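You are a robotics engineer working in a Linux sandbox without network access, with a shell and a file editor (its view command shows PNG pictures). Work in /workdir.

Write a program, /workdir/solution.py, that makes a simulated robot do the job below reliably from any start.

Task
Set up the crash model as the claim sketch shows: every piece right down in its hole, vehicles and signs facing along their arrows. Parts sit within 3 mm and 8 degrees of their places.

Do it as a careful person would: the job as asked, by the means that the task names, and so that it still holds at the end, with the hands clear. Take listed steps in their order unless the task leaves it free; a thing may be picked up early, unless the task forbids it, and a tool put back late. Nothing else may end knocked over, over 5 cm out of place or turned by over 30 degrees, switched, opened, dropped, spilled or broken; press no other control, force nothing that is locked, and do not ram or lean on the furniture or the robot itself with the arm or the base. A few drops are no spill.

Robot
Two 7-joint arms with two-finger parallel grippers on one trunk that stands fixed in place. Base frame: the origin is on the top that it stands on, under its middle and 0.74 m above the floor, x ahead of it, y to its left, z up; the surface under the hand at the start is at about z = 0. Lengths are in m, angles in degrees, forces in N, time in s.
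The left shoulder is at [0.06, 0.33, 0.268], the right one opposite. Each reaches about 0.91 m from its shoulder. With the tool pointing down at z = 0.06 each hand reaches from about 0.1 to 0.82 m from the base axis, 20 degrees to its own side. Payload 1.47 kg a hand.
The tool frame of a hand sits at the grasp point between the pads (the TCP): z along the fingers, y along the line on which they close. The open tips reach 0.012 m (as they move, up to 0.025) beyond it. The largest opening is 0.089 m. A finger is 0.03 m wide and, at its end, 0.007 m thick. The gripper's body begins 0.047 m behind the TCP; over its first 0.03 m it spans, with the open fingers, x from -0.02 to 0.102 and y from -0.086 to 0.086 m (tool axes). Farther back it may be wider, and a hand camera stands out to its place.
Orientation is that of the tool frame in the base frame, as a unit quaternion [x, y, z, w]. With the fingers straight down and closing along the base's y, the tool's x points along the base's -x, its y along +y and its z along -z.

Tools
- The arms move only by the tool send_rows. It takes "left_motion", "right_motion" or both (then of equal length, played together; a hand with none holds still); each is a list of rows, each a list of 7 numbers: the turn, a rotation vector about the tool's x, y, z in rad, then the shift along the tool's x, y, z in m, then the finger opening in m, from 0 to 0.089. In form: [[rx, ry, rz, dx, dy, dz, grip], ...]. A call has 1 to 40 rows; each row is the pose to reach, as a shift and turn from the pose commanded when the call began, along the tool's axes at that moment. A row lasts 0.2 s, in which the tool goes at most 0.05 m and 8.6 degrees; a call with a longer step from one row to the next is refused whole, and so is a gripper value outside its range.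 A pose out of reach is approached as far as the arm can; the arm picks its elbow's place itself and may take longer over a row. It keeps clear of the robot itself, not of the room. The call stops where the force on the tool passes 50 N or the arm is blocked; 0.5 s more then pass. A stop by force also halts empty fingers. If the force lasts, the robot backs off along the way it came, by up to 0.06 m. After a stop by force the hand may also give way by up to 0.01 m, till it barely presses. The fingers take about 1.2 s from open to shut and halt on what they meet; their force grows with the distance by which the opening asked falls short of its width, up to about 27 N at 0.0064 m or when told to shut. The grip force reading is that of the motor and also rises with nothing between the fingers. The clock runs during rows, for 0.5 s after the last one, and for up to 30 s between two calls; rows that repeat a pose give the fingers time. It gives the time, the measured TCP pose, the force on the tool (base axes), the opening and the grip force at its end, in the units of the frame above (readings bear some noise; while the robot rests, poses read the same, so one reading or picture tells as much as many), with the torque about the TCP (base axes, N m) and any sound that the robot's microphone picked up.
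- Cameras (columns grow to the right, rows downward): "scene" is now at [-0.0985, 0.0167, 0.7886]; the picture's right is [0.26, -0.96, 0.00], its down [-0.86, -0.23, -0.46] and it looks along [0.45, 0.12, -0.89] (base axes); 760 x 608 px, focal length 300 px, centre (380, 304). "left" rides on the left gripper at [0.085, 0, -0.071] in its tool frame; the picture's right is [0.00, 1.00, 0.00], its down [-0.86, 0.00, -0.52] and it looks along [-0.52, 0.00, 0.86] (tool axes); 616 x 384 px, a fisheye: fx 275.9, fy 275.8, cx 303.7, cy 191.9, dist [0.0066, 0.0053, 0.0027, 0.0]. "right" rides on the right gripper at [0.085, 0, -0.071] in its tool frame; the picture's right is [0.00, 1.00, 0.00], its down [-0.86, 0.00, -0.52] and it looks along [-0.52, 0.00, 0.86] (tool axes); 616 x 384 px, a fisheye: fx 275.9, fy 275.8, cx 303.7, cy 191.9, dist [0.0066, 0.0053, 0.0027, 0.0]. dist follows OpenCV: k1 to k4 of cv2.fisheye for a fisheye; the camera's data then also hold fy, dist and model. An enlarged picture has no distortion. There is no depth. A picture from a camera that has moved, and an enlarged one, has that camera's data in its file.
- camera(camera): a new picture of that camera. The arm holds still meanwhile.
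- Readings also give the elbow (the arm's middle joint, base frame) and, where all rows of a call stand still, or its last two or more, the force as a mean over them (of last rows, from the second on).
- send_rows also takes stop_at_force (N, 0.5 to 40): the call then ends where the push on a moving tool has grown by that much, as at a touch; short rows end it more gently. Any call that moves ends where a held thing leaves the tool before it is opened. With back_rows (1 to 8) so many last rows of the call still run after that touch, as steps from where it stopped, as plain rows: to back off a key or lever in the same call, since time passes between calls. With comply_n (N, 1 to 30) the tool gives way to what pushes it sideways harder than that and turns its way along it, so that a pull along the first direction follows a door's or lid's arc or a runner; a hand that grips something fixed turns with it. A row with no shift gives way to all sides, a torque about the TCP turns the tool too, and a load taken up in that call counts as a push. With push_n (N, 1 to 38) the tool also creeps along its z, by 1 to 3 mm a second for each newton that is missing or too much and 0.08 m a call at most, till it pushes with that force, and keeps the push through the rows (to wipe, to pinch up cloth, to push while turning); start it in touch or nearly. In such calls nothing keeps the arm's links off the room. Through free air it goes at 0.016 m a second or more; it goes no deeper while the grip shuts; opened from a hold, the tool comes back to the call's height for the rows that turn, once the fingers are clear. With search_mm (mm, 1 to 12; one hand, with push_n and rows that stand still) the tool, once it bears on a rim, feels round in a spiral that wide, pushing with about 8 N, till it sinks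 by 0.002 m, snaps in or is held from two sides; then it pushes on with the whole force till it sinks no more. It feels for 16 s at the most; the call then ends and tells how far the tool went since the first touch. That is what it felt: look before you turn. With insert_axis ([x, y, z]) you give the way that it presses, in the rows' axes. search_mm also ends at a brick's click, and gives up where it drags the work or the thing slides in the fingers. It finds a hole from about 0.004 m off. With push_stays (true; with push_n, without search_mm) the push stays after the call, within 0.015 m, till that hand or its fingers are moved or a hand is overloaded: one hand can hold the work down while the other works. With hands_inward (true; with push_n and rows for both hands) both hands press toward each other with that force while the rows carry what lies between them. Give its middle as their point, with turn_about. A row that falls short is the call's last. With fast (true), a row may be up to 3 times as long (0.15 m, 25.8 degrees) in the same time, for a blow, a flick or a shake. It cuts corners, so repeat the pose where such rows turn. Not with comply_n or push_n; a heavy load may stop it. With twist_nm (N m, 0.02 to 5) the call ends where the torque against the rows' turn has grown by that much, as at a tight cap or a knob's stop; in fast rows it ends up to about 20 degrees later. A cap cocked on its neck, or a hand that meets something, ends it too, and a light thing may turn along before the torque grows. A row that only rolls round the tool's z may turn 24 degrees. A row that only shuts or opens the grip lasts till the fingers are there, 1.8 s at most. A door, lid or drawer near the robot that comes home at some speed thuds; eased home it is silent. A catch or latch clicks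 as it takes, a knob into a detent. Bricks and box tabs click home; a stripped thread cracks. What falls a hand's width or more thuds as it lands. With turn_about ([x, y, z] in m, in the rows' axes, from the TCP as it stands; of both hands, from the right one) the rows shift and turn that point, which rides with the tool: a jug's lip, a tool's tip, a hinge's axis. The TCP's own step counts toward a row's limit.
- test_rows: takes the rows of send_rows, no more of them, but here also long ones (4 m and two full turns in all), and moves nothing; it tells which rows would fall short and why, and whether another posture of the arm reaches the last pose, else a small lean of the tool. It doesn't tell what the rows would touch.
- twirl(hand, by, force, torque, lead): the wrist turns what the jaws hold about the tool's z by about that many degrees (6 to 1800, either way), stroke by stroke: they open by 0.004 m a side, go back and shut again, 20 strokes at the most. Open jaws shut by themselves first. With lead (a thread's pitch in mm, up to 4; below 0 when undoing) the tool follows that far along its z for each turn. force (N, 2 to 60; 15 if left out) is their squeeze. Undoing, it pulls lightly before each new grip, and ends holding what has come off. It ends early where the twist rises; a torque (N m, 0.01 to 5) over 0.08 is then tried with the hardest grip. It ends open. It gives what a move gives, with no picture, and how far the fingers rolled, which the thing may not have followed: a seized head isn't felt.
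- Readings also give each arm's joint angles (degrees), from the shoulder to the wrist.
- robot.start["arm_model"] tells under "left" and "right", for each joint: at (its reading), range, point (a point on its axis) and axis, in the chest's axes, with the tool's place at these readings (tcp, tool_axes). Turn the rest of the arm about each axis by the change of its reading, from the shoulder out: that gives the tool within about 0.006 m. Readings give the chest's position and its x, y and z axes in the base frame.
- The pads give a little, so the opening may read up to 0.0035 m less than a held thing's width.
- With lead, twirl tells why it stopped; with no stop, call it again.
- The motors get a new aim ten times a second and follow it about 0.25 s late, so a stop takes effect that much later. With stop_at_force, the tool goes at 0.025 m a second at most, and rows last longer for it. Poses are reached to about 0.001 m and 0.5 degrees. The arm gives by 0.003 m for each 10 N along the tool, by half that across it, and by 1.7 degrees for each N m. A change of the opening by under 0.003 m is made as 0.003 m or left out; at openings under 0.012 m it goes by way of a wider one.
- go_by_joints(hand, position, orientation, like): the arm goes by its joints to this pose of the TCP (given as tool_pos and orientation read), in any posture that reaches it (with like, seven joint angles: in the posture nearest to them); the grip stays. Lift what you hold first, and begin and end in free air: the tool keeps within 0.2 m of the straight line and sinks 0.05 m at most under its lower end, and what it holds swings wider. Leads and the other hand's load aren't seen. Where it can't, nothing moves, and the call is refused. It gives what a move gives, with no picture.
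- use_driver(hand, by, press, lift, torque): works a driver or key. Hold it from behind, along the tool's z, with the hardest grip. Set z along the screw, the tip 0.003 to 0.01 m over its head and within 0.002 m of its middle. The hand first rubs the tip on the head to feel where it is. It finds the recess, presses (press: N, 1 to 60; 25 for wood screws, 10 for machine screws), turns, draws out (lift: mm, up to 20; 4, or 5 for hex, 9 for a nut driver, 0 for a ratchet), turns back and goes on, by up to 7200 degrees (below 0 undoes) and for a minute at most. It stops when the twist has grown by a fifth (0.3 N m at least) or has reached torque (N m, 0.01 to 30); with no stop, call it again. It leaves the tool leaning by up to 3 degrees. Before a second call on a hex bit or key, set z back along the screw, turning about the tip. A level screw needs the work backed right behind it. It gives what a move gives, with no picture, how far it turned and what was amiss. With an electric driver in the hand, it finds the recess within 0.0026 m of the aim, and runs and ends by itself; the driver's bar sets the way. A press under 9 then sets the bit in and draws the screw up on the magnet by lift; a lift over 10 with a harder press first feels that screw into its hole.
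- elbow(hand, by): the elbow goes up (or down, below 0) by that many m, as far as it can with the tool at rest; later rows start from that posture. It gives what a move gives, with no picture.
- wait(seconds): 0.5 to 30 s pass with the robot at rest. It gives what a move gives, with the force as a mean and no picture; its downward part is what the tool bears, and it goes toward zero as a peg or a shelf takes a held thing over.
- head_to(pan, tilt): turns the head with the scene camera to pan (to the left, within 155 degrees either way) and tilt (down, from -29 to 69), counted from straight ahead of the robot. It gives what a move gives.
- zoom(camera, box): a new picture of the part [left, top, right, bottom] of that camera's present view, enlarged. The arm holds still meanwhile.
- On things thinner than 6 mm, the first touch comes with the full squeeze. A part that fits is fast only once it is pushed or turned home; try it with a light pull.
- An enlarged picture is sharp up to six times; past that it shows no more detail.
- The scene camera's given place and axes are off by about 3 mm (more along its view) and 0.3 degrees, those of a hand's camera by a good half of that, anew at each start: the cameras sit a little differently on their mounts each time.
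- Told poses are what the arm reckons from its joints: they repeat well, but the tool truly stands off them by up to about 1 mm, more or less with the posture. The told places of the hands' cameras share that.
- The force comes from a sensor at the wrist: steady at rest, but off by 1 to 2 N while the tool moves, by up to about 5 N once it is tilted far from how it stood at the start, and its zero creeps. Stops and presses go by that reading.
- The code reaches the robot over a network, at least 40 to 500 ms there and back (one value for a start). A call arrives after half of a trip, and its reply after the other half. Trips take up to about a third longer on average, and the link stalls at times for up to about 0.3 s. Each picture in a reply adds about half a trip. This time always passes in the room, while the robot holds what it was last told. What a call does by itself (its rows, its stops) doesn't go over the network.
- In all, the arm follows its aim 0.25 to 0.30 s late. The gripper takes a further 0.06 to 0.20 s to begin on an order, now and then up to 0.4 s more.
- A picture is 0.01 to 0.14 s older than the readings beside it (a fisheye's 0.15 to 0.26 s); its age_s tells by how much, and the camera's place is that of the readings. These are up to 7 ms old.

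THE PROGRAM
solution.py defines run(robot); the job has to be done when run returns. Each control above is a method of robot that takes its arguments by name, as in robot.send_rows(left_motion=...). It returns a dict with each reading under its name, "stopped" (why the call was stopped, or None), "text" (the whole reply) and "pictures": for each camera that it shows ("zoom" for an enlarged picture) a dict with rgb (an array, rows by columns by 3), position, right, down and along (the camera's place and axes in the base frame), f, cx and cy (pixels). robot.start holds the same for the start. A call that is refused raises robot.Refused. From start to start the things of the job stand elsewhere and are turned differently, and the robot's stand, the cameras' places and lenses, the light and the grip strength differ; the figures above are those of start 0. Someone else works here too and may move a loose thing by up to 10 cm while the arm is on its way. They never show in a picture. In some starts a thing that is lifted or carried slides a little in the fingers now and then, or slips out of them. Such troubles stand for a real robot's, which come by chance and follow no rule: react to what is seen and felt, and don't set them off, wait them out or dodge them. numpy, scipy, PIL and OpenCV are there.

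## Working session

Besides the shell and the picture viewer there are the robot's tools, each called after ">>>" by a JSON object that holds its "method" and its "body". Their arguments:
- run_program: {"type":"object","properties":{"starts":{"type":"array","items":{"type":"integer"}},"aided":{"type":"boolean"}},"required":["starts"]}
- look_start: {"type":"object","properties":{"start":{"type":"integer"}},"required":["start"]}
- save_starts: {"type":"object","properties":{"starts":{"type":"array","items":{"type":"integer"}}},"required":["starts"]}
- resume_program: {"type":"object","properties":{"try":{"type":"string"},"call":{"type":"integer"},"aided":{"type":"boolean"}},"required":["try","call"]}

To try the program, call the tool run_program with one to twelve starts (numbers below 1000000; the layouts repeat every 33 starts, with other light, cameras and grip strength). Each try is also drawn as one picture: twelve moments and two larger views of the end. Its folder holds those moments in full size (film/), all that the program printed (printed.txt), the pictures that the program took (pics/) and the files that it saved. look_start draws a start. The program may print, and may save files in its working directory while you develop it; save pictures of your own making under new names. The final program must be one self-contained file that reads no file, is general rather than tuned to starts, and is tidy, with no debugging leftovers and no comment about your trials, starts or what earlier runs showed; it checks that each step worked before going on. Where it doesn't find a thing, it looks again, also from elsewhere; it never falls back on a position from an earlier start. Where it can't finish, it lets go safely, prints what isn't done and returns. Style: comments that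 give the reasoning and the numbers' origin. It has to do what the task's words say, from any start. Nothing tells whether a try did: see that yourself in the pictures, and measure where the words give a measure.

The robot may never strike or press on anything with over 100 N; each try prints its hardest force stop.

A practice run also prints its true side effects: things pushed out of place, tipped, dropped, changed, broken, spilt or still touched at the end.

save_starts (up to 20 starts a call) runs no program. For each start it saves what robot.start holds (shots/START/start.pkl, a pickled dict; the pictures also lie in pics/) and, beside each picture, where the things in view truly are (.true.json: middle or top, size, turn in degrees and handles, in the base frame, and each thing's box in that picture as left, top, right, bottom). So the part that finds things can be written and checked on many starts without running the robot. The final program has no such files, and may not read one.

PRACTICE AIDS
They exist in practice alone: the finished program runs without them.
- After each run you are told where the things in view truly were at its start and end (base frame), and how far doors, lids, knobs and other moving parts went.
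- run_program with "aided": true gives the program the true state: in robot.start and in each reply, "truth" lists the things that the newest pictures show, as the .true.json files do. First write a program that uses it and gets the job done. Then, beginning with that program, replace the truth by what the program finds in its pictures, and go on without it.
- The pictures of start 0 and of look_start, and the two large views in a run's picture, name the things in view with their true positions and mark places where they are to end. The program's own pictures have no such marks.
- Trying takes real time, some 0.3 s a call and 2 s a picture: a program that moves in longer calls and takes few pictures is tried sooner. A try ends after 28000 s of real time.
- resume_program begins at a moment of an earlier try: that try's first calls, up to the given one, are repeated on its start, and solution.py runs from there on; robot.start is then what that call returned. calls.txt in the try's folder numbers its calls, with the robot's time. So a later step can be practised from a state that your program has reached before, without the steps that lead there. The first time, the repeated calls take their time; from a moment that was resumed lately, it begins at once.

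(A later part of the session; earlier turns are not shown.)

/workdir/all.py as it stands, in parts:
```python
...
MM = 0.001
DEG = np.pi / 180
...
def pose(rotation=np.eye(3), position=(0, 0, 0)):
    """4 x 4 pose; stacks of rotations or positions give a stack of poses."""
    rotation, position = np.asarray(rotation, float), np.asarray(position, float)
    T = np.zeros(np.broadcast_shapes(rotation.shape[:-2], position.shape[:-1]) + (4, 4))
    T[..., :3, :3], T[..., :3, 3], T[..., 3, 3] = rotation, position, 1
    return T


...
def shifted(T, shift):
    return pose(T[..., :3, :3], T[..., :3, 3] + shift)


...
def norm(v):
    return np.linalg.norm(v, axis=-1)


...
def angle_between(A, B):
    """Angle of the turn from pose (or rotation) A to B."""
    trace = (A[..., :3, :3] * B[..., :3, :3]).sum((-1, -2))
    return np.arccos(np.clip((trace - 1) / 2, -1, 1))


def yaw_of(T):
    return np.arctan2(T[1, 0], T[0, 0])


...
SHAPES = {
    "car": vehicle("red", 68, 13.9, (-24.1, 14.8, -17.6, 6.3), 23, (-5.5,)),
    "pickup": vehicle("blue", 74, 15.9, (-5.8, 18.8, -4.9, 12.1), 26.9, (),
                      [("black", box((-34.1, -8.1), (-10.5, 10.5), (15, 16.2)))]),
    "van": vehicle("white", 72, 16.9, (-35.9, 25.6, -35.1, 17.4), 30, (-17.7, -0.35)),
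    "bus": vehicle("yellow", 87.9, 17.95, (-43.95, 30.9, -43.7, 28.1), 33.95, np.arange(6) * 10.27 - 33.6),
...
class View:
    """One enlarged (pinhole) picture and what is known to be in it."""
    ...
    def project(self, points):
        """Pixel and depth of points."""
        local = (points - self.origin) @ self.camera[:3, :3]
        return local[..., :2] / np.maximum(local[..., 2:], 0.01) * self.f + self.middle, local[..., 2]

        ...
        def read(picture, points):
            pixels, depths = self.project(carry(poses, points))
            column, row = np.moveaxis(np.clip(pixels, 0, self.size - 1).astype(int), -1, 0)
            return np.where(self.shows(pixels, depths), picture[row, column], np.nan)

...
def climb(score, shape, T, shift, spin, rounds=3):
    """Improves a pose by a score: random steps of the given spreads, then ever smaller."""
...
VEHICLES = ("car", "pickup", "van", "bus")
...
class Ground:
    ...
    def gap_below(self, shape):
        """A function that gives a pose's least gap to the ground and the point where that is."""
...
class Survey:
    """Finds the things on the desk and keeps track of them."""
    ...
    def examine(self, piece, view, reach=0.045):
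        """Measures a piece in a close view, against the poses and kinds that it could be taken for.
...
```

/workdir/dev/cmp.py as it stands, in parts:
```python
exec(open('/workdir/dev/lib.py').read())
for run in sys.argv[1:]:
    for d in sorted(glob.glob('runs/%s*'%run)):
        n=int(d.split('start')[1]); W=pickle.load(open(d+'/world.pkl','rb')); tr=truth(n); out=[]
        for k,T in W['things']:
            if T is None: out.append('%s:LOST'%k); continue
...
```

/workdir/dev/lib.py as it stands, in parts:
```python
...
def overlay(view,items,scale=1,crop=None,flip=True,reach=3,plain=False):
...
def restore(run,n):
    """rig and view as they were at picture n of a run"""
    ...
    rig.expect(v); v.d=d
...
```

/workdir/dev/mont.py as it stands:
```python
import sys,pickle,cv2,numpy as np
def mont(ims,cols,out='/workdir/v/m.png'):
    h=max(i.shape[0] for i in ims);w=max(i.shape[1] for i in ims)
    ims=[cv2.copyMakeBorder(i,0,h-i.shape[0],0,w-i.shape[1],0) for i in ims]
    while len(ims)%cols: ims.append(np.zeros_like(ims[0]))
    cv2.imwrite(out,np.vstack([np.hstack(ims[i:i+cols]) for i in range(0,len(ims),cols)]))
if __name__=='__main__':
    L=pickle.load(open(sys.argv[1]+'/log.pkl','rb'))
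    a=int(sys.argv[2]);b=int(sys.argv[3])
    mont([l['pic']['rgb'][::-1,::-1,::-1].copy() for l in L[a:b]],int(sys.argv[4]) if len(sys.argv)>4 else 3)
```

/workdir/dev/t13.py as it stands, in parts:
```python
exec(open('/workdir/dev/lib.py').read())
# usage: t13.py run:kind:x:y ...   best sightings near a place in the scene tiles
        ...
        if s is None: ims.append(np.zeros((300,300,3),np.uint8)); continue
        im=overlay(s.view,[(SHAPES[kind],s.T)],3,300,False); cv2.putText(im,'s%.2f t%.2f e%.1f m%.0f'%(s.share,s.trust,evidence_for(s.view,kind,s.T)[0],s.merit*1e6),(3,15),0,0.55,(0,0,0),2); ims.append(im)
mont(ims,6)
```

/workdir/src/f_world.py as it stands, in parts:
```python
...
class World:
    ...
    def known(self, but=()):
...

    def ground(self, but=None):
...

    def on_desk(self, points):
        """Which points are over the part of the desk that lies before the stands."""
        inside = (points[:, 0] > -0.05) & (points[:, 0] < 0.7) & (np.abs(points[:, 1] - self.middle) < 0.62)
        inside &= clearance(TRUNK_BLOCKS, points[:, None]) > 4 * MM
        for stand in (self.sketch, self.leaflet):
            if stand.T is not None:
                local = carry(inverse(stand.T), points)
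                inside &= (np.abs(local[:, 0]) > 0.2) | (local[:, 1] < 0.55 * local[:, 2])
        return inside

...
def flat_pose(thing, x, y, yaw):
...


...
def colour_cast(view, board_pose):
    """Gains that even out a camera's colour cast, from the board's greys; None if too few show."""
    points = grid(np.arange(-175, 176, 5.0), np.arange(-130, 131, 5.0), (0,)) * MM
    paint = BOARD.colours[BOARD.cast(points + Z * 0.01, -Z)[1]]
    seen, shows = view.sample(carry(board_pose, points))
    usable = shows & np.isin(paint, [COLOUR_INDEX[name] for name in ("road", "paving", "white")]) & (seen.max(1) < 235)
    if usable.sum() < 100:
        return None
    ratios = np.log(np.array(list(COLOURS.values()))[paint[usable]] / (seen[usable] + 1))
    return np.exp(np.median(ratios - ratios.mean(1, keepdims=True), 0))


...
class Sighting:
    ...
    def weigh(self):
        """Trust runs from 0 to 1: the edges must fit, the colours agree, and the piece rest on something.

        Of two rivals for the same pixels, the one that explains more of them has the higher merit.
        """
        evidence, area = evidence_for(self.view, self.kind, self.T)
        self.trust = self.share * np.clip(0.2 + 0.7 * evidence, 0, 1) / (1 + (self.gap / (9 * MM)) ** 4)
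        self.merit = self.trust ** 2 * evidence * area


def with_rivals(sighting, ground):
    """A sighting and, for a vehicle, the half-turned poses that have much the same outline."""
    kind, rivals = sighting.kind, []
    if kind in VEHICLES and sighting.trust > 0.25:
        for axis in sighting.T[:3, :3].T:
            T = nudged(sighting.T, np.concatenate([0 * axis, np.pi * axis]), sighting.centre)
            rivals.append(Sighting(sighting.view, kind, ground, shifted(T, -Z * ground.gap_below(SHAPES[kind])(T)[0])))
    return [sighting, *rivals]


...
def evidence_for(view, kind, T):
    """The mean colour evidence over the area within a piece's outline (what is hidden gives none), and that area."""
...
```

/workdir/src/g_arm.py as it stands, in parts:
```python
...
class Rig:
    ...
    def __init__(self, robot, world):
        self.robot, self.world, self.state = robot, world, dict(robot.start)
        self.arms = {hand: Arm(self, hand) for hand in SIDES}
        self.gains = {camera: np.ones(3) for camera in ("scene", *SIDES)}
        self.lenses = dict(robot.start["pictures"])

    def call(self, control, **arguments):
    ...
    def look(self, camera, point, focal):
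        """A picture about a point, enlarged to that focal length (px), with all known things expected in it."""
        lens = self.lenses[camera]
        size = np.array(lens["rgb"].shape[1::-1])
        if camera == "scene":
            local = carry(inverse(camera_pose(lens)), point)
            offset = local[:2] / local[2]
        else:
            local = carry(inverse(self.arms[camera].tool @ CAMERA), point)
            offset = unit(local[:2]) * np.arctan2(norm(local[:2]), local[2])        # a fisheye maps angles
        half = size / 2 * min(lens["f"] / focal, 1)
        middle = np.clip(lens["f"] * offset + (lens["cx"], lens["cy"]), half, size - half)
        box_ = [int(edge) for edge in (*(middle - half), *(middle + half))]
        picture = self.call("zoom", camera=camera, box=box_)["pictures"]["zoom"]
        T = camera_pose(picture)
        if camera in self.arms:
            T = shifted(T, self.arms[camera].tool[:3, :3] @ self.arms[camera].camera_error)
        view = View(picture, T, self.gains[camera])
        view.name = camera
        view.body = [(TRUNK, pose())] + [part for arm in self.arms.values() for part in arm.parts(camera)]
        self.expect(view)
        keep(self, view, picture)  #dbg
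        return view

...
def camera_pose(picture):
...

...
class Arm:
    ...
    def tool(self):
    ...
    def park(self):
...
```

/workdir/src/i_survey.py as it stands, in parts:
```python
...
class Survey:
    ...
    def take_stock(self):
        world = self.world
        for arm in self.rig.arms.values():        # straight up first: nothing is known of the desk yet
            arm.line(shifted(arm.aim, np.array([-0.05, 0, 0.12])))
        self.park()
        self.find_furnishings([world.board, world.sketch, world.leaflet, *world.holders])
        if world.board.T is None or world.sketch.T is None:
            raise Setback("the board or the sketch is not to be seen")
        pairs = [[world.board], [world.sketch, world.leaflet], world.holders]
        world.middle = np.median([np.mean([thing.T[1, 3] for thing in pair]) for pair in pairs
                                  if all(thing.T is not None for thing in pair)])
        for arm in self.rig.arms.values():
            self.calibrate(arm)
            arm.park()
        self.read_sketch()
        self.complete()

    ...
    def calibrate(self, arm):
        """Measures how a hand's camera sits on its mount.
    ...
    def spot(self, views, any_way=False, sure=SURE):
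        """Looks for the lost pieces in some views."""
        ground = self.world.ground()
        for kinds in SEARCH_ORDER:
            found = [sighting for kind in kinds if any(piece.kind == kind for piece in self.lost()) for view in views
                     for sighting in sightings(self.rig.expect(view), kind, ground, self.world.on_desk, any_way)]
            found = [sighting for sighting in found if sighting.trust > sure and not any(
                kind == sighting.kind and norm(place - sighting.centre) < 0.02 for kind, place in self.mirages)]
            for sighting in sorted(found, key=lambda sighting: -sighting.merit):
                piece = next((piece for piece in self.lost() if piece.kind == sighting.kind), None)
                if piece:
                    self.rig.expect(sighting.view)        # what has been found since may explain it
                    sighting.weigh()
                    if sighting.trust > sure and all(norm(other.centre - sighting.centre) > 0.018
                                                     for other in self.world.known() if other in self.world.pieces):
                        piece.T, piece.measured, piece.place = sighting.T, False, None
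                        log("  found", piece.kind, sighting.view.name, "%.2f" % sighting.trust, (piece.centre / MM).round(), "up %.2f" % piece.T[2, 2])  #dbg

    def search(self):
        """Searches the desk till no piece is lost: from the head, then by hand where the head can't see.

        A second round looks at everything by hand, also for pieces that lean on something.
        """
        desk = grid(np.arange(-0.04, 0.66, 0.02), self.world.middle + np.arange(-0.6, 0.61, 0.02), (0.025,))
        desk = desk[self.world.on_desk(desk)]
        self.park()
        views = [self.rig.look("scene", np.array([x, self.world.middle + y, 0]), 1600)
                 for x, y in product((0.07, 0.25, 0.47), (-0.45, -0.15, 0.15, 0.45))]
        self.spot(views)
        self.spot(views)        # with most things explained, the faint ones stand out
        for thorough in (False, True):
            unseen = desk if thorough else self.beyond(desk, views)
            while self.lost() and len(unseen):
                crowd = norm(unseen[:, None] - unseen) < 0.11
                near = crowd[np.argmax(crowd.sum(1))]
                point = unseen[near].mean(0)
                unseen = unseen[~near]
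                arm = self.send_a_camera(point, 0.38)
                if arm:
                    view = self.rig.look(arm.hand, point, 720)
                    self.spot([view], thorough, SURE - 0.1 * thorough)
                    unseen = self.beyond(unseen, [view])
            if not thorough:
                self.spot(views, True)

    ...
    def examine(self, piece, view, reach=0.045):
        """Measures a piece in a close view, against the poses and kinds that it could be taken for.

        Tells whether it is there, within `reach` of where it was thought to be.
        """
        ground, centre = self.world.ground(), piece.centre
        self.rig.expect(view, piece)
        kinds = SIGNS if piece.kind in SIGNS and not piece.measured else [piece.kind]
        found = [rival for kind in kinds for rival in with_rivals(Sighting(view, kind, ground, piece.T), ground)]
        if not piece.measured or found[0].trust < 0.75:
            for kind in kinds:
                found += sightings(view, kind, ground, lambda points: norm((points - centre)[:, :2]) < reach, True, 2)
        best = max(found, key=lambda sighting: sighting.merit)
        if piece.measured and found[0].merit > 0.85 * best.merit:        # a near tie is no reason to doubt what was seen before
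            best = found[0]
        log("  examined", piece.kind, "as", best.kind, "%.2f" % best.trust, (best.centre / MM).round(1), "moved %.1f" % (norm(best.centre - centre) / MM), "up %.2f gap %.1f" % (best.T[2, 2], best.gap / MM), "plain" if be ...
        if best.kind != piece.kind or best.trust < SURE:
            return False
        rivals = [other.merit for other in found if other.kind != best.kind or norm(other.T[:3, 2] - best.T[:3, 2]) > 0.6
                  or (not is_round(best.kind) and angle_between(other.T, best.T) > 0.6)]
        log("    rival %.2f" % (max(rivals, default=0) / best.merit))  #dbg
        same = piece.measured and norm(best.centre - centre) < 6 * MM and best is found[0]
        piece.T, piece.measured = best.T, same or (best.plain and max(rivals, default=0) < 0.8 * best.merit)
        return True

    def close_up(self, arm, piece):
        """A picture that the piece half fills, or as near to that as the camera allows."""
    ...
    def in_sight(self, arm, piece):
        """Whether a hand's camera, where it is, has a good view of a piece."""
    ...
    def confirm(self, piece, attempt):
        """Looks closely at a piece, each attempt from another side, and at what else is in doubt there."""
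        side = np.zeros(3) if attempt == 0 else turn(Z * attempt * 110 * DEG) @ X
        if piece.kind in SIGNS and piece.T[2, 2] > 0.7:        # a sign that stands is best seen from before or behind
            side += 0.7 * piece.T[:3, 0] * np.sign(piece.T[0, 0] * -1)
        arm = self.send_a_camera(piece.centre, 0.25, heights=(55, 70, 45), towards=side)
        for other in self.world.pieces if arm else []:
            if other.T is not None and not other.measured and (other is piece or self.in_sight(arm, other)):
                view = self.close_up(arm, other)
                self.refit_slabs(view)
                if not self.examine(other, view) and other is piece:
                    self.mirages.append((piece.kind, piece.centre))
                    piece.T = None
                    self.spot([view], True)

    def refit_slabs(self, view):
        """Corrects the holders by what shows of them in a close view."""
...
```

>>> {"method": "run_program", "body": {"starts": [1,13,19,22,26,31]}}

```text
start 1: the program ran to its end; ended at 278 s after 135 calls; force stops 0; side effects: none; picture: runs/012_start1/film.png
truly, at the start (base frame, m): model pickup middle [0.14, 0.063, 0.018], turned -26.0 degrees; model car middle [0.183, 0.424, 0.016], turned -158.0 degrees; model bus middle [0.364, 0.624, 0.022], turned -136.0 degrees; model van middle [0.091, -0.089, 0.019], turned 14.0 degrees; model barrel middle [0.16, 0.245, 0.016], turned 91.0 degrees; model barrel middle [0.409, -0.336, 0.016], turned 112.0 degrees; model hydrant middle [0.491, 0.482, 0.018], turned -95.0 degrees; impact marker middle [0.322, -0.194, 0.04], turned -88.0 degrees; stop sign middle [0.38, -0.135, 0.046], turned -88.0 degrees; stop sign middle [0.375, 0.377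, 0.046], turned -90.0 degrees; speed limit sign middle [0.375, 0.487, 0.046], turned -90.0 degrees; school sign middle [0.288, -0.311, 0.039], turned -71.0 degrees; model street lamp middle [0.442, -0.188, 0.05], turned -88.0 degrees; model tree middle [0.174, -0.16, 0.035], turned -73.0 degrees; model tree middle [0.468, 0.393, 0.035], turned 110.0 degrees; model piece holder middle [0.347, -0.188, 0.009], turned -88.0 degrees
truly, at the end (base frame, m): model pickup middle [0.14, 0.063, 0.018], turned -26.0 degrees; model car middle [0.183, 0.424, 0.016], turned -158.0 degrees; model bus middle [0.364, 0.624, 0.022], turned -136.0 degrees; model van middle [0.091, -0.089, 0.019], turned 14.0 degrees; model barrel middle [0.16, 0.245, 0.016], turned 91.0 degrees; model barrel middle [0.409, -0.336, 0.016], turned 112.0 degrees; model hydrant middle [0.491, 0.482, 0.018], turned -95.0 degrees; impact marker middle [0.322, -0.194, 0.04], turned -88.0 degrees; stop sign middle [0.38, -0.135, 0.046], turned -88.0 degrees; stop sign middle [0.375, 0.377, 0.046], turned -90.0 degrees; speed limit sign middle [0.375, 0.487, 0.046], turned -90.0 degrees; school sign middle [0.288, -0.311, 0.039], turned -71.0 degrees; model street lamp middle [0.442, -0.188, 0.05], turned -88.0 degrees; model tree middle [0.174, -0.16, 0.035], turned -73.0 degrees; model tree middle [0.468, 0.393, 0.035], turned 110.0 degrees; crossroads board middle [0.35, 0.12, 0.01], turned -90.0 degrees

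start 13: the program ran to its end; ended at 224 s after 88 calls; force stops 0; side effects: none; picture: runs/012_start13/film.png
truly, at the start (base frame, m): model pickup middle [0.367, -0.316, 0.014], turned 68.0 degrees; model car middle [0.142, 0.487, 0.014], turned -82.0 degrees; model bus middle [0.333, 0.603, 0.022], turned -66.0 degrees; model van middle [0.13, -0.215, 0.019], turned 86.0 degrees; model barrel middle [0.469, 0.499, 0.016], turned -167.0 degrees; model barrel middle [0.093, -0.139, 0.016], turned 60.0 degrees; model hydrant middle [0.118, 0.151, 0.018], turned 17.0 degrees; impact marker middle [0.324, -0.184, 0.04], turned -92.0 degrees; stop sign middle [0.387, -0.13, 0.046], turned -92.0 degrees; stop sign middle [0.349, 0.41, 0.046], turned -81.0 degrees; speed limit sign middle [0.331, 0.518, 0.046], turned -81.0 degrees; school sign middle [0.51, -0.354, 0.039], turned 89.0 degrees; model street lamp middle [0.444, -0.187, 0.05], turned -92.0 degrees; model tree middle [0.488, -0.293, 0.035], turned -32.0 degrees; model tree middle [0.434, 0.492, 0.035], turned -68.0 degrees; model piece holder middle [0.35, -0.18, 0.009], turned -92.0 degrees
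truly, at the end (base frame, m): model pickup middle [0.367, -0.316, 0.014], turned 68.0 degrees; model car middle [0.142, 0.487, 0.014], turned -82.0 degrees; model bus middle [0.333, 0.603, 0.022], turned -66.0 degrees; model van middle [0.13, -0.215, 0.019], turned 86.0 degrees; model barrel middle [0.469, 0.499, 0.016], turned -167.0 degrees; model barrel middle [0.093, -0.139, 0.016], turned 60.0 degrees; model hydrant middle [0.118, 0.151, 0.018], turned 17.0 degrees; impact marker middle [0.324, -0.184, 0.04], turned -92.0 degrees; stop sign middle [0.387, -0.13, 0.046], turned -92.0 degrees; stop sign middle [0.349, 0.41, 0.046], turned -81.0 degrees; speed limit sign middle [0.331, 0.518, 0.046], turned -81.0 degrees; school sign middle [0.51, -0.354, 0.039], turned 89.0 degrees; model street lamp middle [0.444, -0.187, 0.05], turned -92.0 degrees; model tree middle [0.488, -0.293, 0.035], turned -32.0 degrees; model tree middle [0.434, 0.492, 0.035], turned -68.0 degrees; model piece holder middle [0.35, -0.18, 0.009], turned -92.0 degrees

start 19: the program ran to its end; ended at 209 s after 109 calls; force stops 0; side effects: none; picture: runs/012_start19/film.png
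truly, at the start (base frame, m): model pickup middle [0.167, -0.035, 0.018], turned 116.0 degrees; model car middle [0.104, 0.123, 0.016], turned 0.0 degrees; model bus middle [0.176, 0.359, 0.022], turned 102.0 degrees; model van middle [0.221, -0.329, 0.014], turned -179.0 degrees; model barrel middle [0.38, 0.334, 0.016], turned -91.0 degrees; model barrel middle [0.234, -0.094, 0.016], turned -32.0 degrees; model hydrant middle [0.204, 0.565, 0.018], turned 6.0 degrees; impact marker middle [0.315, -0.2, 0.04], turned -90.0 degrees; stop sign middle [0.375, -0.143, 0.046], turned -90.0 degrees; stop sign middle [0.375, 0.377, 0.046], turned -90.0 degrees; speed limit sign middle [0.375, 0.487, 0.046], turned -90.0 degrees; school sign middle [0.353, -0.348, 0.039], turned 140.0 degrees; model street lamp middle [0.435, -0.198, 0.05], turned -90.0 degrees; model tree middle [0.282, -0.384, 0.035], turned -65.0 degrees; model tree middle [0.447, 0.568, 0.035], turned 149.0 degrees; leaflet middle [0.609, 0.378, 0.133], turned -92.0 degrees
truly, at the end (base frame, m): model pickup middle [0.167, -0.035, 0.018], turned 116.0 degrees; model car middle [0.104, 0.123, 0.016], turned 0.0 degrees; model bus middle [0.176, 0.359, 0.022], turned 102.0 degrees; model van middle [0.221, -0.329, 0.014], turned -179.0 degrees; model barrel middle [0.38, 0.334, 0.016], turned -91.0 degrees; model barrel middle [0.234, -0.094, 0.016], turned -32.0 degrees; model hydrant middle [0.204, 0.565, 0.018], turned 6.0 degrees; impact marker middle [0.315, -0.2, 0.04], turned -90.0 degrees; stop sign middle [0.375, -0.143, 0.046], turned -90.0 degrees; stop sign middle [0.375, 0.377, 0.046], turned -90.0 degrees; speed limit sign middle [0.375, 0.487, 0.046], turned -90.0 degrees;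 school sign middle [0.353, -0.348, 0.039], turned 140.0 degrees; model street lamp middle [0.435, -0.198, 0.05], turned -90.0 degrees; model tree middle [0.282, -0.384, 0.035], turned -65.0 degrees; model tree middle [0.447, 0.568, 0.035], turned 149.0 degrees; model piece holder middle [0.34, -0.195, 0.009], turned -90.0 degrees

start 22: the program ran to its end; ended at 441 s after 207 calls; force stops 0; side effects: none; picture: runs/012_start22/film.png
truly, at the start (base frame, m): model pickup middle [0.114, -0.199, 0.018], turned -46.0 degrees; model car middle [0.119, -0.056, 0.016], turned 102.0 degrees; model bus middle [0.318, 0.394, 0.022], turned 123.0 degrees; model van middle [0.286, -0.578, 0.019], turned 65.0 degrees; model barrel middle [0.153, 0.151, 0.016], turned -39.0 degrees; model barrel middle [0.359, -0.29, 0.016], turned -8.0 degrees; model hydrant middle [0.145, 0.081, 0.018], turned 178.0 degrees; impact marker middle [0.315, -0.4, 0.04], turned -90.0 degrees; stop sign middle [0.375, -0.343, 0.046], turned -90.0 degrees; stop sign middle [0.375, 0.177, 0.046], turned -90.0 degrees; speed limit sign middle [0.375, 0.287, 0.046], turned -90.0 degrees; school sign middle [0.4, -0.521, 0.039], turned 178.0 degrees; model street lamp middle [0.435, -0.398, 0.05], turned -90.0 degrees; model tree middle [0.113, -0.481, 0.035], turned -81.0 degrees; model tree middle [0.397, 0.374, 0.035], turned 13.0 degrees; crossroads board middle [0.35, -0.08, 0.01], turned -90.0 degrees
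truly, at the end (base frame, m): model pickup middle [0.114, -0.199, 0.018], turned -46.0 degrees; model car middle [0.119, -0.056, 0.016], turned 102.0 degrees; model bus middle [0.318, 0.394, 0.022], turned 123.0 degrees; model van middle [0.286, -0.578, 0.019], turned 65.0 degrees; model barrel middle [0.153, 0.151, 0.016], turned -39.0 degrees; model barrel middle [0.359, -0.29, 0.016], turned -8.0 degrees; model hydrant middle [0.145, 0.081, 0.018], turned 178.0 degrees; impact marker middle [0.315, -0.4, 0.04], turned -90.0 degrees; stop sign middle [0.375, -0.343, 0.046], turned -90.0 degrees; stop sign middle [0.375, 0.177, 0.046], turned -90.0 degrees; speed limit sign middle [0.375, 0.287, 0.046], turned -90.0 degrees; school sign middle [0.4, -0.521, 0.039], turned 178.0 degrees; model street lamp middle [0.435, -0.398, 0.05], turned -90.0 degrees; model tree middle [0.113, -0.481, 0.035], turned -81.0 degrees; model tree middle [0.397, 0.374, 0.035], turned 13.0 degrees; model piece holder middle [0.34, 0.235, 0.009], turned -90.0 degrees

start 26: the program ran to its end; ended at 132 s after 54 calls; force stops 0; side effects: none; picture: runs/012_start26/film.png
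truly, at the start (base frame, m): model pickup middle [0.136, 0.037, 0.018], turned 99.0 degrees; model car middle [0.177, 0.444, 0.016], turned 95.0 degrees; model bus middle [0.083, 0.223, 0.022], turned 140.0 degrees; model van middle [0.07, -0.105, 0.019], turned -46.0 degrees; model barrel middle [0.15, 0.278, 0.016], turned -68.0 degrees; model barrel middle [0.482, -0.096, 0.016], turned -143.0 degrees; model hydrant middle [0.492, 0.406, 0.018], turned 37.0 degrees; impact marker middle [0.308, -0.24, 0.04], turned -91.0 degrees; stop sign middle [0.369, -0.185, 0.046], turned -91.0 degrees; stop sign middle [0.375, 0.377, 0.046], turned -90.0 degrees; speed limit sign middle [0.375, 0.487, 0.046], turned -90.0 degrees; school sign middle [0.389, -0.376, 0.005], turned 180.0 degrees; model street lamp middle [0.428, -0.241, 0.05], turned -91.0 degrees; model tree middle [0.496, -0.153, 0.035], turned 92.0 degrees; model tree middle [0.312, 0.578, 0.035], turned -133.0 degrees; claim sketch middle [0.628, -0.105, 0.133], turned -89.0 degrees
truly, at the end (base frame, m): model pickup middle [0.136, 0.037, 0.018], turned 99.0 degrees; model car middle [0.177, 0.444, 0.016], turned 95.0 degrees; model bus middle [0.083, 0.223, 0.022], turned 140.0 degrees; model van middle [0.07, -0.105, 0.019], turned -46.0 degrees; model barrel middle [0.15, 0.278, 0.016], turned -68.0 degrees; model barrel middle [0.482, -0.096, 0.016], turned -143.0 degrees; model hydrant middle [0.492, 0.406, 0.018], turned 37.0 degrees; impact marker middle [0.308, -0.24, 0.04], turned -91.0 degrees; stop sign middle [0.369, -0.185, 0.046], turned -91.0 degrees; stop sign middle [0.375, 0.377, 0.046], turned -90.0 degrees; speed limit sign middle [0.375, 0.487, 0.046], turned -90.0 degrees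; school sign middle [0.389, -0.376, 0.005], turned 180.0 degrees; model street lamp middle [0.428, -0.241, 0.05], turned -91.0 degrees; model tree middle [0.496, -0.153, 0.035], turned 92.0 degrees; model tree middle [0.312, 0.578, 0.035], turned -133.0 degrees; model piece holder middle [0.333, -0.236, 0.009], turned -91.0 degrees

start 31: the program ran to its end; ended at 130 s after 58 calls; force stops 0; side effects: none; picture: runs/012_start31/film.png
truly, at the start (base frame, m): model pickup middle [0.117, -0.191, 0.018], turned 108.0 degrees; model car middle [0.076, 0.193, 0.016], turned -4.0 degrees; model bus middle [0.167, 0.4, 0.014], turned -13.0 degrees; model van middle [0.377, -0.498, 0.019], turned -160.0 degrees; model barrel middle [0.281, 0.174, 0.009], turned 12.0 degrees; model barrel middle [0.085, -0.439, 0.016], turned 103.0 degrees; model hydrant middle [0.131, 0.094, 0.018], turned -33.0 degrees; impact marker middle [0.267, -0.332, 0.04], turned -88.0 degrees; stop sign middle [0.325, -0.273, 0.046], turned -88.0 degrees; stop sign middle [0.325, 0.227, 0.046], turned -90.0 degrees; speed limit sign middle [0.325, 0.337, 0.046], turned -90.0 degrees; school sign middle [0.364, -0.438, 0.039], turned -162.0 degrees; model street lamp middle [0.387, -0.325, 0.05], turned -88.0 degrees; model tree middle [0.287, -0.47, 0.035], turned -172.0 degrees; model tree middle [0.427, 0.279, 0.035], turned -93.0 degrees; claim sketch middle [0.556, -0.291, 0.133], turned -88.0 degrees
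truly, at the end (base frame, m): model pickup middle [0.117, -0.191, 0.018], turned 108.0 degrees; model car middle [0.076, 0.193, 0.016], turned -4.0 degrees; model bus middle [0.167, 0.4, 0.014], turned -13.0 degrees; model van middle [0.377, -0.498, 0.019], turned -160.0 degrees; model barrel middle [0.281, 0.174, 0.009], turned 12.0 degrees; model barrel middle [0.085, -0.439, 0.016], turned 103.0 degrees; model hydrant middle [0.131, 0.094, 0.018], turned -33.0 degrees; impact marker middle [0.267, -0.332, 0.04], turned -88.0 degrees; stop sign middle [0.325, -0.273, 0.046], turned -88.0 degrees; stop sign middle [0.325, 0.227, 0.046], turned -90.0 degrees; speed limit sign middle [0.325, 0.337, 0.046], turned -90.0 degrees; school sign middle [0.364, -0.438, 0.039], turned -162.0 degrees; model street lamp middle [0.387, -0.325, 0.05], turned -88.0 degrees; model tree middle [0.287, -0.47, 0.035], turned -172.0 degrees; model tree middle [0.427, 0.279, 0.035], turned -93.0 degrees; model piece holder middle [0.292, -0.326, 0.009], turned -88.0 degrees
```

```bash
cd /workdir; python dev/cmp.py 012; grep -h -A1 "examined" runs/012_start22/log.txt | grep -v "^--" | paste -sd' ' | sed 's/\[[0-9]*\] *examined/\n/g; s/\[[0-9]*\] *//g' | cut -c1-120; for n in 1 13 19; do grep "examined" runs/012_start$n/log.txt | awk '{ok=0; for(i=1;i<=NF;i++) if ($i ~ /^0\.[0-9][0-9]$/ && $i<0.72 && !s++) ok=1; s=0; if(ok) print}' | cut -c1-120| head -8; echo; done
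```

```text
012_start1 70 pics []
012_start13 45 pics []
012_start19 67 pics ['van:645mm,-6deg(625,173)']
012_start22 103 pics []
012_start26 32 pics ['school sign:1mm,-134deg(388,-376)']
012_start31 35 pics ['lamp:31mm,-119deg(403,-350)']

 bus as bus 0.49 [323.1 389.   21.3] moved 10.6 up 0.97 gap -0.3 plain picture 19 left t=80 
 speed sign as speed sign 0.88 [375.9 287.9  46.2] moved 8.1 up 1.00 gap 0.1  rival 0.63 
 tree as tree 0.86 [398.2 374.4  34.5] moved 8.4 up 1.00 gap 0.3 plain rival 0.07 
 speed sign as speed sign 0.93 [372.8 288.6  46. ] moved 3.1 up 1.00 gap -0.1 plain rival 0.23 
 stop sign as stop sign 0.90 [372.5 177.3  46.6] moved 5.7 up 1.00 gap 0.4 plain rival 0.01 
 hydrant as hydrant 0.95 [144.4  78.6  17.8] moved 4.7 up 1.00 gap 0.3 plain rival 0.71 
 barrel as barrel 0.92 [152.4 148.6  15.8] moved 4.7 up 1.00 gap -0.2 plain rival 0.00 
 car as car 0.87 [119.9 -55.1  15.2] moved 7.9 up 1.00 gap -0.9 plain rival 0.26 
 pickup as pickup 0.79 [ 114.3 -198.4   17.6] moved 8.5 up 1.00 gap -0.3 plain rival 0.09 
 van as van 0.00 [ 236.6 -365.5   37.9] moved 2.1 up 0.99 gap -0.1 plain picture 28 right t=123 
 barrel as barrel 0.93 [ 359.7 -289.4   16.1] moved 9.0 up 1.00 gap 0.0 plain rival 0.00 
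 stop sign as stop sign 0.73 [ 375.9 -342.6   46.3] moved 8.8 up 1.00 gap 0.1 plain rival 0.40 
 van as van 0.00 [ 231.8 -363.4   37.8] moved 3.6 up 0.99 gap 0.0 plain picture 31 right t=128 
 marker as marker 0.98 [ 316.1 -399.9   40.2] moved 8.8 up 1.00 gap 0.2 plain rival 0.00 
 lamp as lamp 0.77 [ 436.2 -397.8   49.1] moved 9.1 up 1.00 gap -0.4 plain rival 0.13 
 tree as tree 0.87 [ 113.2 -482.7   34.4] moved 0.8 up 1.00 gap 0.2 plain rival 0.16 
 school sign as school sign 0.97 [ 399.2 -520.4   39.1] moved 7.7 up 1.00 gap 0.0 plain rival 0.15 
 van as van 0.87 [ 285.6 -578.1   19.2] moved 1.8 up 0.94 gap -0.1 plain rival 0.25 
 bus as bus 0.88 [316.  392.4  21.2] moved 27.6 up 0.96 gap -0.2 plain rival 0.27
[36]   examined bus as bus 0.70 [362.4 624.5  21. ] moved 11.6 up 0.98 gap -0.6 plain
[44]   examined pickup as pickup 0.50 [143.6  60.2  17.9] moved 10.6 up 0.98 gap -0.3 plain


[44]   examined speed sign as stop sign 0.00 [215.2 130.7  32.1] moved 4.1 up 0.06 gap -0.1 plain
```

```bash
cd /workdir && grep -B3 "examined pickup" runs/012_start1/log.txt | grep "picture\|exam" | cut -c1-110; grep -B3 "examined lamp\|found lamp" runs/012_start31/log.txt | grep "picture\|lamp"| cut -c1-110; grep -B2 "van" runs/012_start19/log.txt | cut -c1-110 | grep "van\|pict"; grep -B3 "examined bus" runs/012_start22/log.txt | grep pict; grep -h "stopped\|missed" runs/012*/log.txt | awk '$4>4 || /stopped/' | head
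```

```text
[44]   examined barrel as barrel 0.92 [160.  243.9  15.7] moved 8.6 up 1.00 gap -0.3 plain
[44]   picture 26 left t=112
[44]   examined pickup as pickup 0.50 [143.6  60.2  17.9] moved 10.6 up 0.98 gap -0.3 plain
[57]   picture 69 left t=274
[57]   picture 70 left t=278
[58]   examined pickup as pickup 0.86 [139.9  64.   17.5] moved 23.6 up 1.00 gap -0.4 plain
[38]   found lamp scene 0.73 [ 387. -322.   48.] up 1.00
[51]   picture 30 right t=114
[51]   examined lamp as lamp 0.22 [ 386.1 -323.8   49.4] moved 2.7 up 1.00 gap -0.1 plain
[52]   picture 32 right t=119
[53]   examined lamp as lamp 0.70 [ 403.7 -350.7   45.9] moved 33.6 up 0.76 gap -0.4 plain
[4] read van (125, 22, 0) 2 match 0.83 lead 6126
[13]   found van scene 0.54 [626. 173.  20.] up 0.92
[37]   picture 18 left t=80
[77]   picture 102 left t=433
[78]   picture 103 left t=441
[3]   missed by 5.2 mm 0.5 deg [-21. -29. -14. 104.  -7. 104.   9.]
[56]   missed by 4.8 mm 0.7 deg [ 56. -58.  18. 150.  14.  81.   4.]
```

```bash
cd /workdir && cat > dev/t14.py <<'EOF'
exec(open('/workdir/dev/lib.py').read())
# usage: t14.py run:picture:kind ...   re-examine; shows the three best distinct sightings
ims=[]
for a in sys.argv[1:]:
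    r,k,kind=a.split(':'); rig,v=restore(r,int(k)); w=rig.world
    ps=[p for p in w.pieces if p.kind==kind and p.T is not None]; p=min(ps,key=lambda p:norm(v.project(p.centre)[0]-v.size/2))
    S=[]; _S=Sighting
    class Sighting(_S):
        def __init__(s,*a,**k): _S.__init__(s,*a,**k); S.append(s)
    t=time.time(); Survey(rig).examine(p,v); Sighting=_S; print(len(S),'fits %.1fs'%(time.time()-t)); first=S[0]
    S.sort(key=lambda s:-s.merit); U=[]
    for s in S:
        if all(angle_between(s.T,u.T)>0.2 or norm(s.centre-u.centre)>0.004 for u in U): U.append(s)
    for s in ([first]+U+[None]*3)[:3]:
        if s is None: ims.append(np.zeros((300,300,3),np.uint8)); continue
        im=overlay(s.view,[(SHAPES[s.kind],s.T)],1,300,True); cv2.putText(im,'s%.2f t%.2f e%.1f m%.0f'%(s.share,s.trust,evidence_for(s.view,s.kind,s.T)[0],s.merit*1e6),(3,15),0,0.55,(0,255,255),2); ims.append(im)
mont(ims,6)
EOF
python dev/t14.py 012_start1:26:pickup 012_start22:18:bus 012_start31:30:lamp 012_start31:32:lamp | cut -c1-130
```

```text
  examined pickup as pickup 0.50 [143.6  60.2  17.9] moved 10.6 up 0.98 gap -0.3 plain
9 fits 0.8s
  examined bus as bus 0.49 [323.1 389.   21.3] moved 10.6 up 0.97 gap -0.3 plain
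17 fits 1.4s
  examined lamp as lamp 0.22 [ 386.1 -323.8   49.4] moved 2.7 up 1.00 gap -0.1 plain
8 fits 0.7s
  examined lamp as lamp 0.69 [ 402.1 -348.1   49. ] moved 30.6 up 0.75 gap -0.3 plain
    rival 0.36
10 fits 0.5s
```

View /workdir/v/m.png

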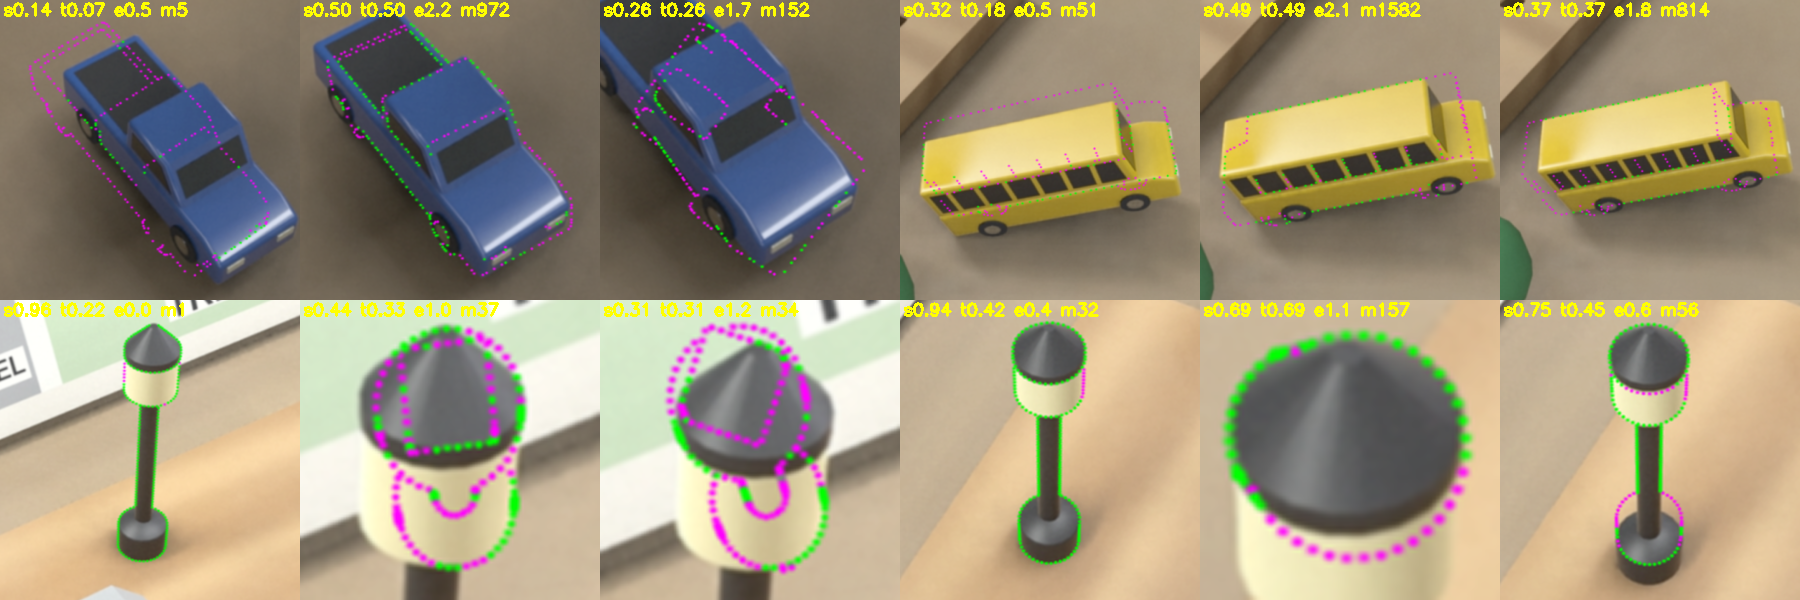

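```bash
cd /workdir && python - <<'EOF'
s=open('src/f_world.py').read()
s=s.replace('''        self.trust = self.share * np.clip(0.2 + 0.7 * evidence, 0, 1) / (1 + (self.gap / (9 * MM)) ** 4)
        self.merit = self.trust ** 2 * evidence * area
''','''        colours = np.clip(0.2 + 0.7 * evidence + 3 * max(self.share - 0.7, 0), 0, 1)        # glare spoils colours, not edges
        self.trust = self.share * colours / (1 + (self.gap / (9 * MM)) ** 4)
        self.merit = self.trust ** 2 * max(evidence + 0.5, 0.1) * area


def drawn_to_colours(view, kind, T, shift=4 * MM, spin=6 * DEG):
    """A pose moved to where the piece's colours are; they reach farther than its edges do."""
    px = view.f / norm(T[:3, 3] - view.origin)
    for scale in (1, 0.4):
        score = partial(view.colour_score, SHAPES[kind], blur=round(0.35 * shift * scale * px))
        T = climb(score, SHAPES[kind], T, scale * shift * np.array([1, 1, 0.2]), scale * spin)[0]
    return T


def polished(sighting, ground):
    """Tries again from near a sighting that fits only in part, as when windows are matched one too far along."""
    view, kind = sighting.view, sighting.kind
    for _ in range(3):
        if not 0.25 < sighting.share < 0.8:
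            break
        steps = [step * MM * X for step in (-10, -4, 4, 10) * (kind in VEHICLES)] + [0 * X]
        starts = [drawn_to_colours(view, kind, sighting.T)] + [sighting.T @ pose(position=step) for step in steps]
        best = max((Sighting(view, kind, ground, T) for T in starts), key=lambda other: other.merit)
        if best.merit < 1.05 * sighting.merit:
            break
        sighting = best
    return sighting
''')
s=s.replace('''            rivals.append(Sighting(sighting.view, kind, ground, shifted(T, -Z * ground.gap_below(SHAPES[kind])(T)[0])))
    return [sighting, *rivals]''','''            rivals.append(Sighting(sighting.view, kind, ground, shifted(T, -Z * ground.gap_below(SHAPES[kind])(T)[0])))
        rivals.append(polished(max(rivals, key=lambda rival: rival.merit), ground))
    return [polished(sighting, ground) if sighting.trust > 0.25 else sighting, *rivals]''')
s=s.replace("(points[:, 0] < 0.7)","(points[:, 0] < 0.64)").replace("(np.abs(local[:, 0]) > 0.2)","(np.abs(local[:, 0]) > 0.225)")
s=s.replace('''    """Gains that even out a camera's colour cast, from the board's greys; None if too few show."""''','''    """Gains that even out a camera's colour cast and brightness, from the board's greys; None if too few show."""''')
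s=s.replace('''    return np.exp(np.median(ratios - ratios.mean(1, keepdims=True), 0))''','''    brightness = np.percentile(ratios.mean(1), 65)        # glare brightens a part of the board
    return np.exp(np.median(ratios - ratios.mean(1, keepdims=True), 0) + np.clip(brightness, -0.25, 0.25))''')
open('src/f_world.py','w').write(s)

s=open('src/i_survey.py').read()
s=s.replace('''        if not piece.measured or found[0].trust < 0.75:
            for kind in kinds:
''','''        if not piece.measured or found[0].trust < 0.75:
            for kind in kinds:
                found += with_rivals(Sighting(view, kind, ground, drawn_to_colours(view, kind, piece.T)), ground)
''')
s=s.replace('''        for other in self.world.pieces if arm else []:
            if other.T is not None and not other.measured and (other is piece or self.in_sight(arm, other)):
                view = self.close_up(arm, other)
                self.refit_slabs(view)
                if not self.examine(other, view) and other is piece:
                    self.mirages.append((piece.kind, piece.centre))
                    piece.T = None
                    self.spot([view], True)
''','''        if arm is None:
            return self.give_up_on(piece)
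        for other in self.world.pieces:
            if other.T is not None and not other.measured and (other is piece or self.in_sight(arm, other)):
                view = self.close_up(arm, other)
                self.refit_slabs(view)
                if not self.examine(other, view) and other is piece:
                    self.give_up_on(piece)
                    self.spot([view], True)

    def give_up_on(self, piece):
        """The piece isn't where it was thought to be. Only a surer sighting there will count from now on."""
        self.mirages.append((piece.kind, piece.centre))
        piece.T, piece.measured, piece.place = None, False, None
''')
s=s.replace('''            found = [sighting for sighting in found if sighting.trust > sure and not any(
                kind == sighting.kind and norm(place - sighting.centre) < 0.02 for kind, place in self.mirages)]
''','''            found = [sighting for sighting in found if sighting.trust > sure + 0.15 * sum(
                kind == sighting.kind and norm(place - sighting.centre) < 0.02 for kind, place in self.mirages)]
''')
s=s.replace('''        for arm in self.rig.arms.values():
            self.calibrate(arm)
            arm.park()
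''','''        seen = world.board.T
        for arm in self.rig.arms.values():
            self.calibrate(arm)
            arm.park()
        error = (world.board.T - seen)[:3, 3]        # the head's camera is off by what a hand's finds the board moved
        if norm(error) < 0.02:
            self.rig.scene_error = error
            for thing in world.known([world.board]):
                thing.T = flat_pose(thing, *(thing.T[:3, 3] + error)[:2], yaw_of(thing.T))
''')
s=s.replace("np.arange(-0.04, 0.66, 0.02)","np.arange(-0.04, 0.62, 0.02)")
open('src/i_survey.py','w').write(s)
s=open('src/g_arm.py').read()
s=s.replace('''        self.lenses = dict(robot.start["pictures"])
''','''        self.lenses, self.scene_error = dict(robot.start["pictures"]), np.zeros(3)
''')
s=s.replace('''        T = camera_pose(picture)
        if camera in self.arms:
            T = shifted(T, self.arms[camera].tool[:3, :3] @ self.arms[camera].camera_error)
        view = View(picture, T, self.gains[camera])''','''        error = self.scene_error if camera == "scene" else self.arms[camera].tool[:3, :3] @ self.arms[camera].camera_error
        view = View(picture, shifted(camera_pose(picture), error), self.gains[camera])''')
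open('src/g_arm.py','w').write(s)
EOF
python dev/t14.py 012_start1:26:pickup 012_start22:18:bus 012_start31:30:lamp 012_start31:32:lamp | cut -c1-130; cat > dev/t15.py <<'EOF'
exec(open('/workdir/dev/lib.py').read())
for d in sorted(glob.glob('runs/012*')):
    out=[]
    for k in range(2,8):
        rig,v=restore(d[5:],k); W=pickle.load(open(d+'/world.pkl','rb'))
        if v.f<600:
            v=View(v.d['pic'],v.camera,1); g=colour_cast(v,W['things'][0][1]); out.append((v.origin[1].round(2),None if g is None else g.round(2)))
    print(d,out)
EOF
python dev/t15.py
```

```text
  examined pickup as pickup 0.83 [141.1  61.6  17.1] moved 8.5 up 1.00 gap -0.9 plain
    rival 0.08
43 fits 1.3s
  examined bus as bus 0.88 [318.7 394.1  21.7] moved 8.1 up 0.96 gap 0.3 plain
    rival 0.29
69 fits 2.0s
  examined lamp as lamp 0.96 [ 386.1 -323.8   49.4] moved 2.7 up 1.00 gap -0.1 plain
    rival 0.00
13 fits 0.4s
  examined lamp as lamp 0.94 [ 386.8 -323.6   49.3] moved 2.5 up 1.00 gap -0.2 plain
    rival 0.58
17 fits 0.4s
runs/012_start1 [(np.float64(0.18), array([1.3 , 1.25, 1.28])), (np.float64(0.06), array([1.  , 1.  , 1.01]))]
runs/012_start13 [(np.float64(0.18), array([0.98, 0.97, 0.97])), (np.float64(0.06), array([1.06, 1.06, 1.07]))]
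runs/012_start19 [(np.float64(-0.0), array([1.16, 1.2 , 1.32])), (np.float64(0.18), array([1.07, 1.1 , 1.17])), (np.float64(0.06), array([1.24, 1.27, 1.35]))]
runs/012_start22 [(np.float64(-0.02), array([1.01, 1.01, 1.01])), (np.float64(-0.14), array([1.02, 0.98, 0.94]))]
runs/012_start26 [(np.float64(0.19), array([0.98, 0.97, 0.98])), (np.float64(0.06), array([0.9 , 0.89, 0.93]))]
runs/012_start31 [(np.float64(0.04), array([0.92, 0.95, 0.94])), (np.float64(-0.09), array([0.78, 0.78, 0.77]))]
```

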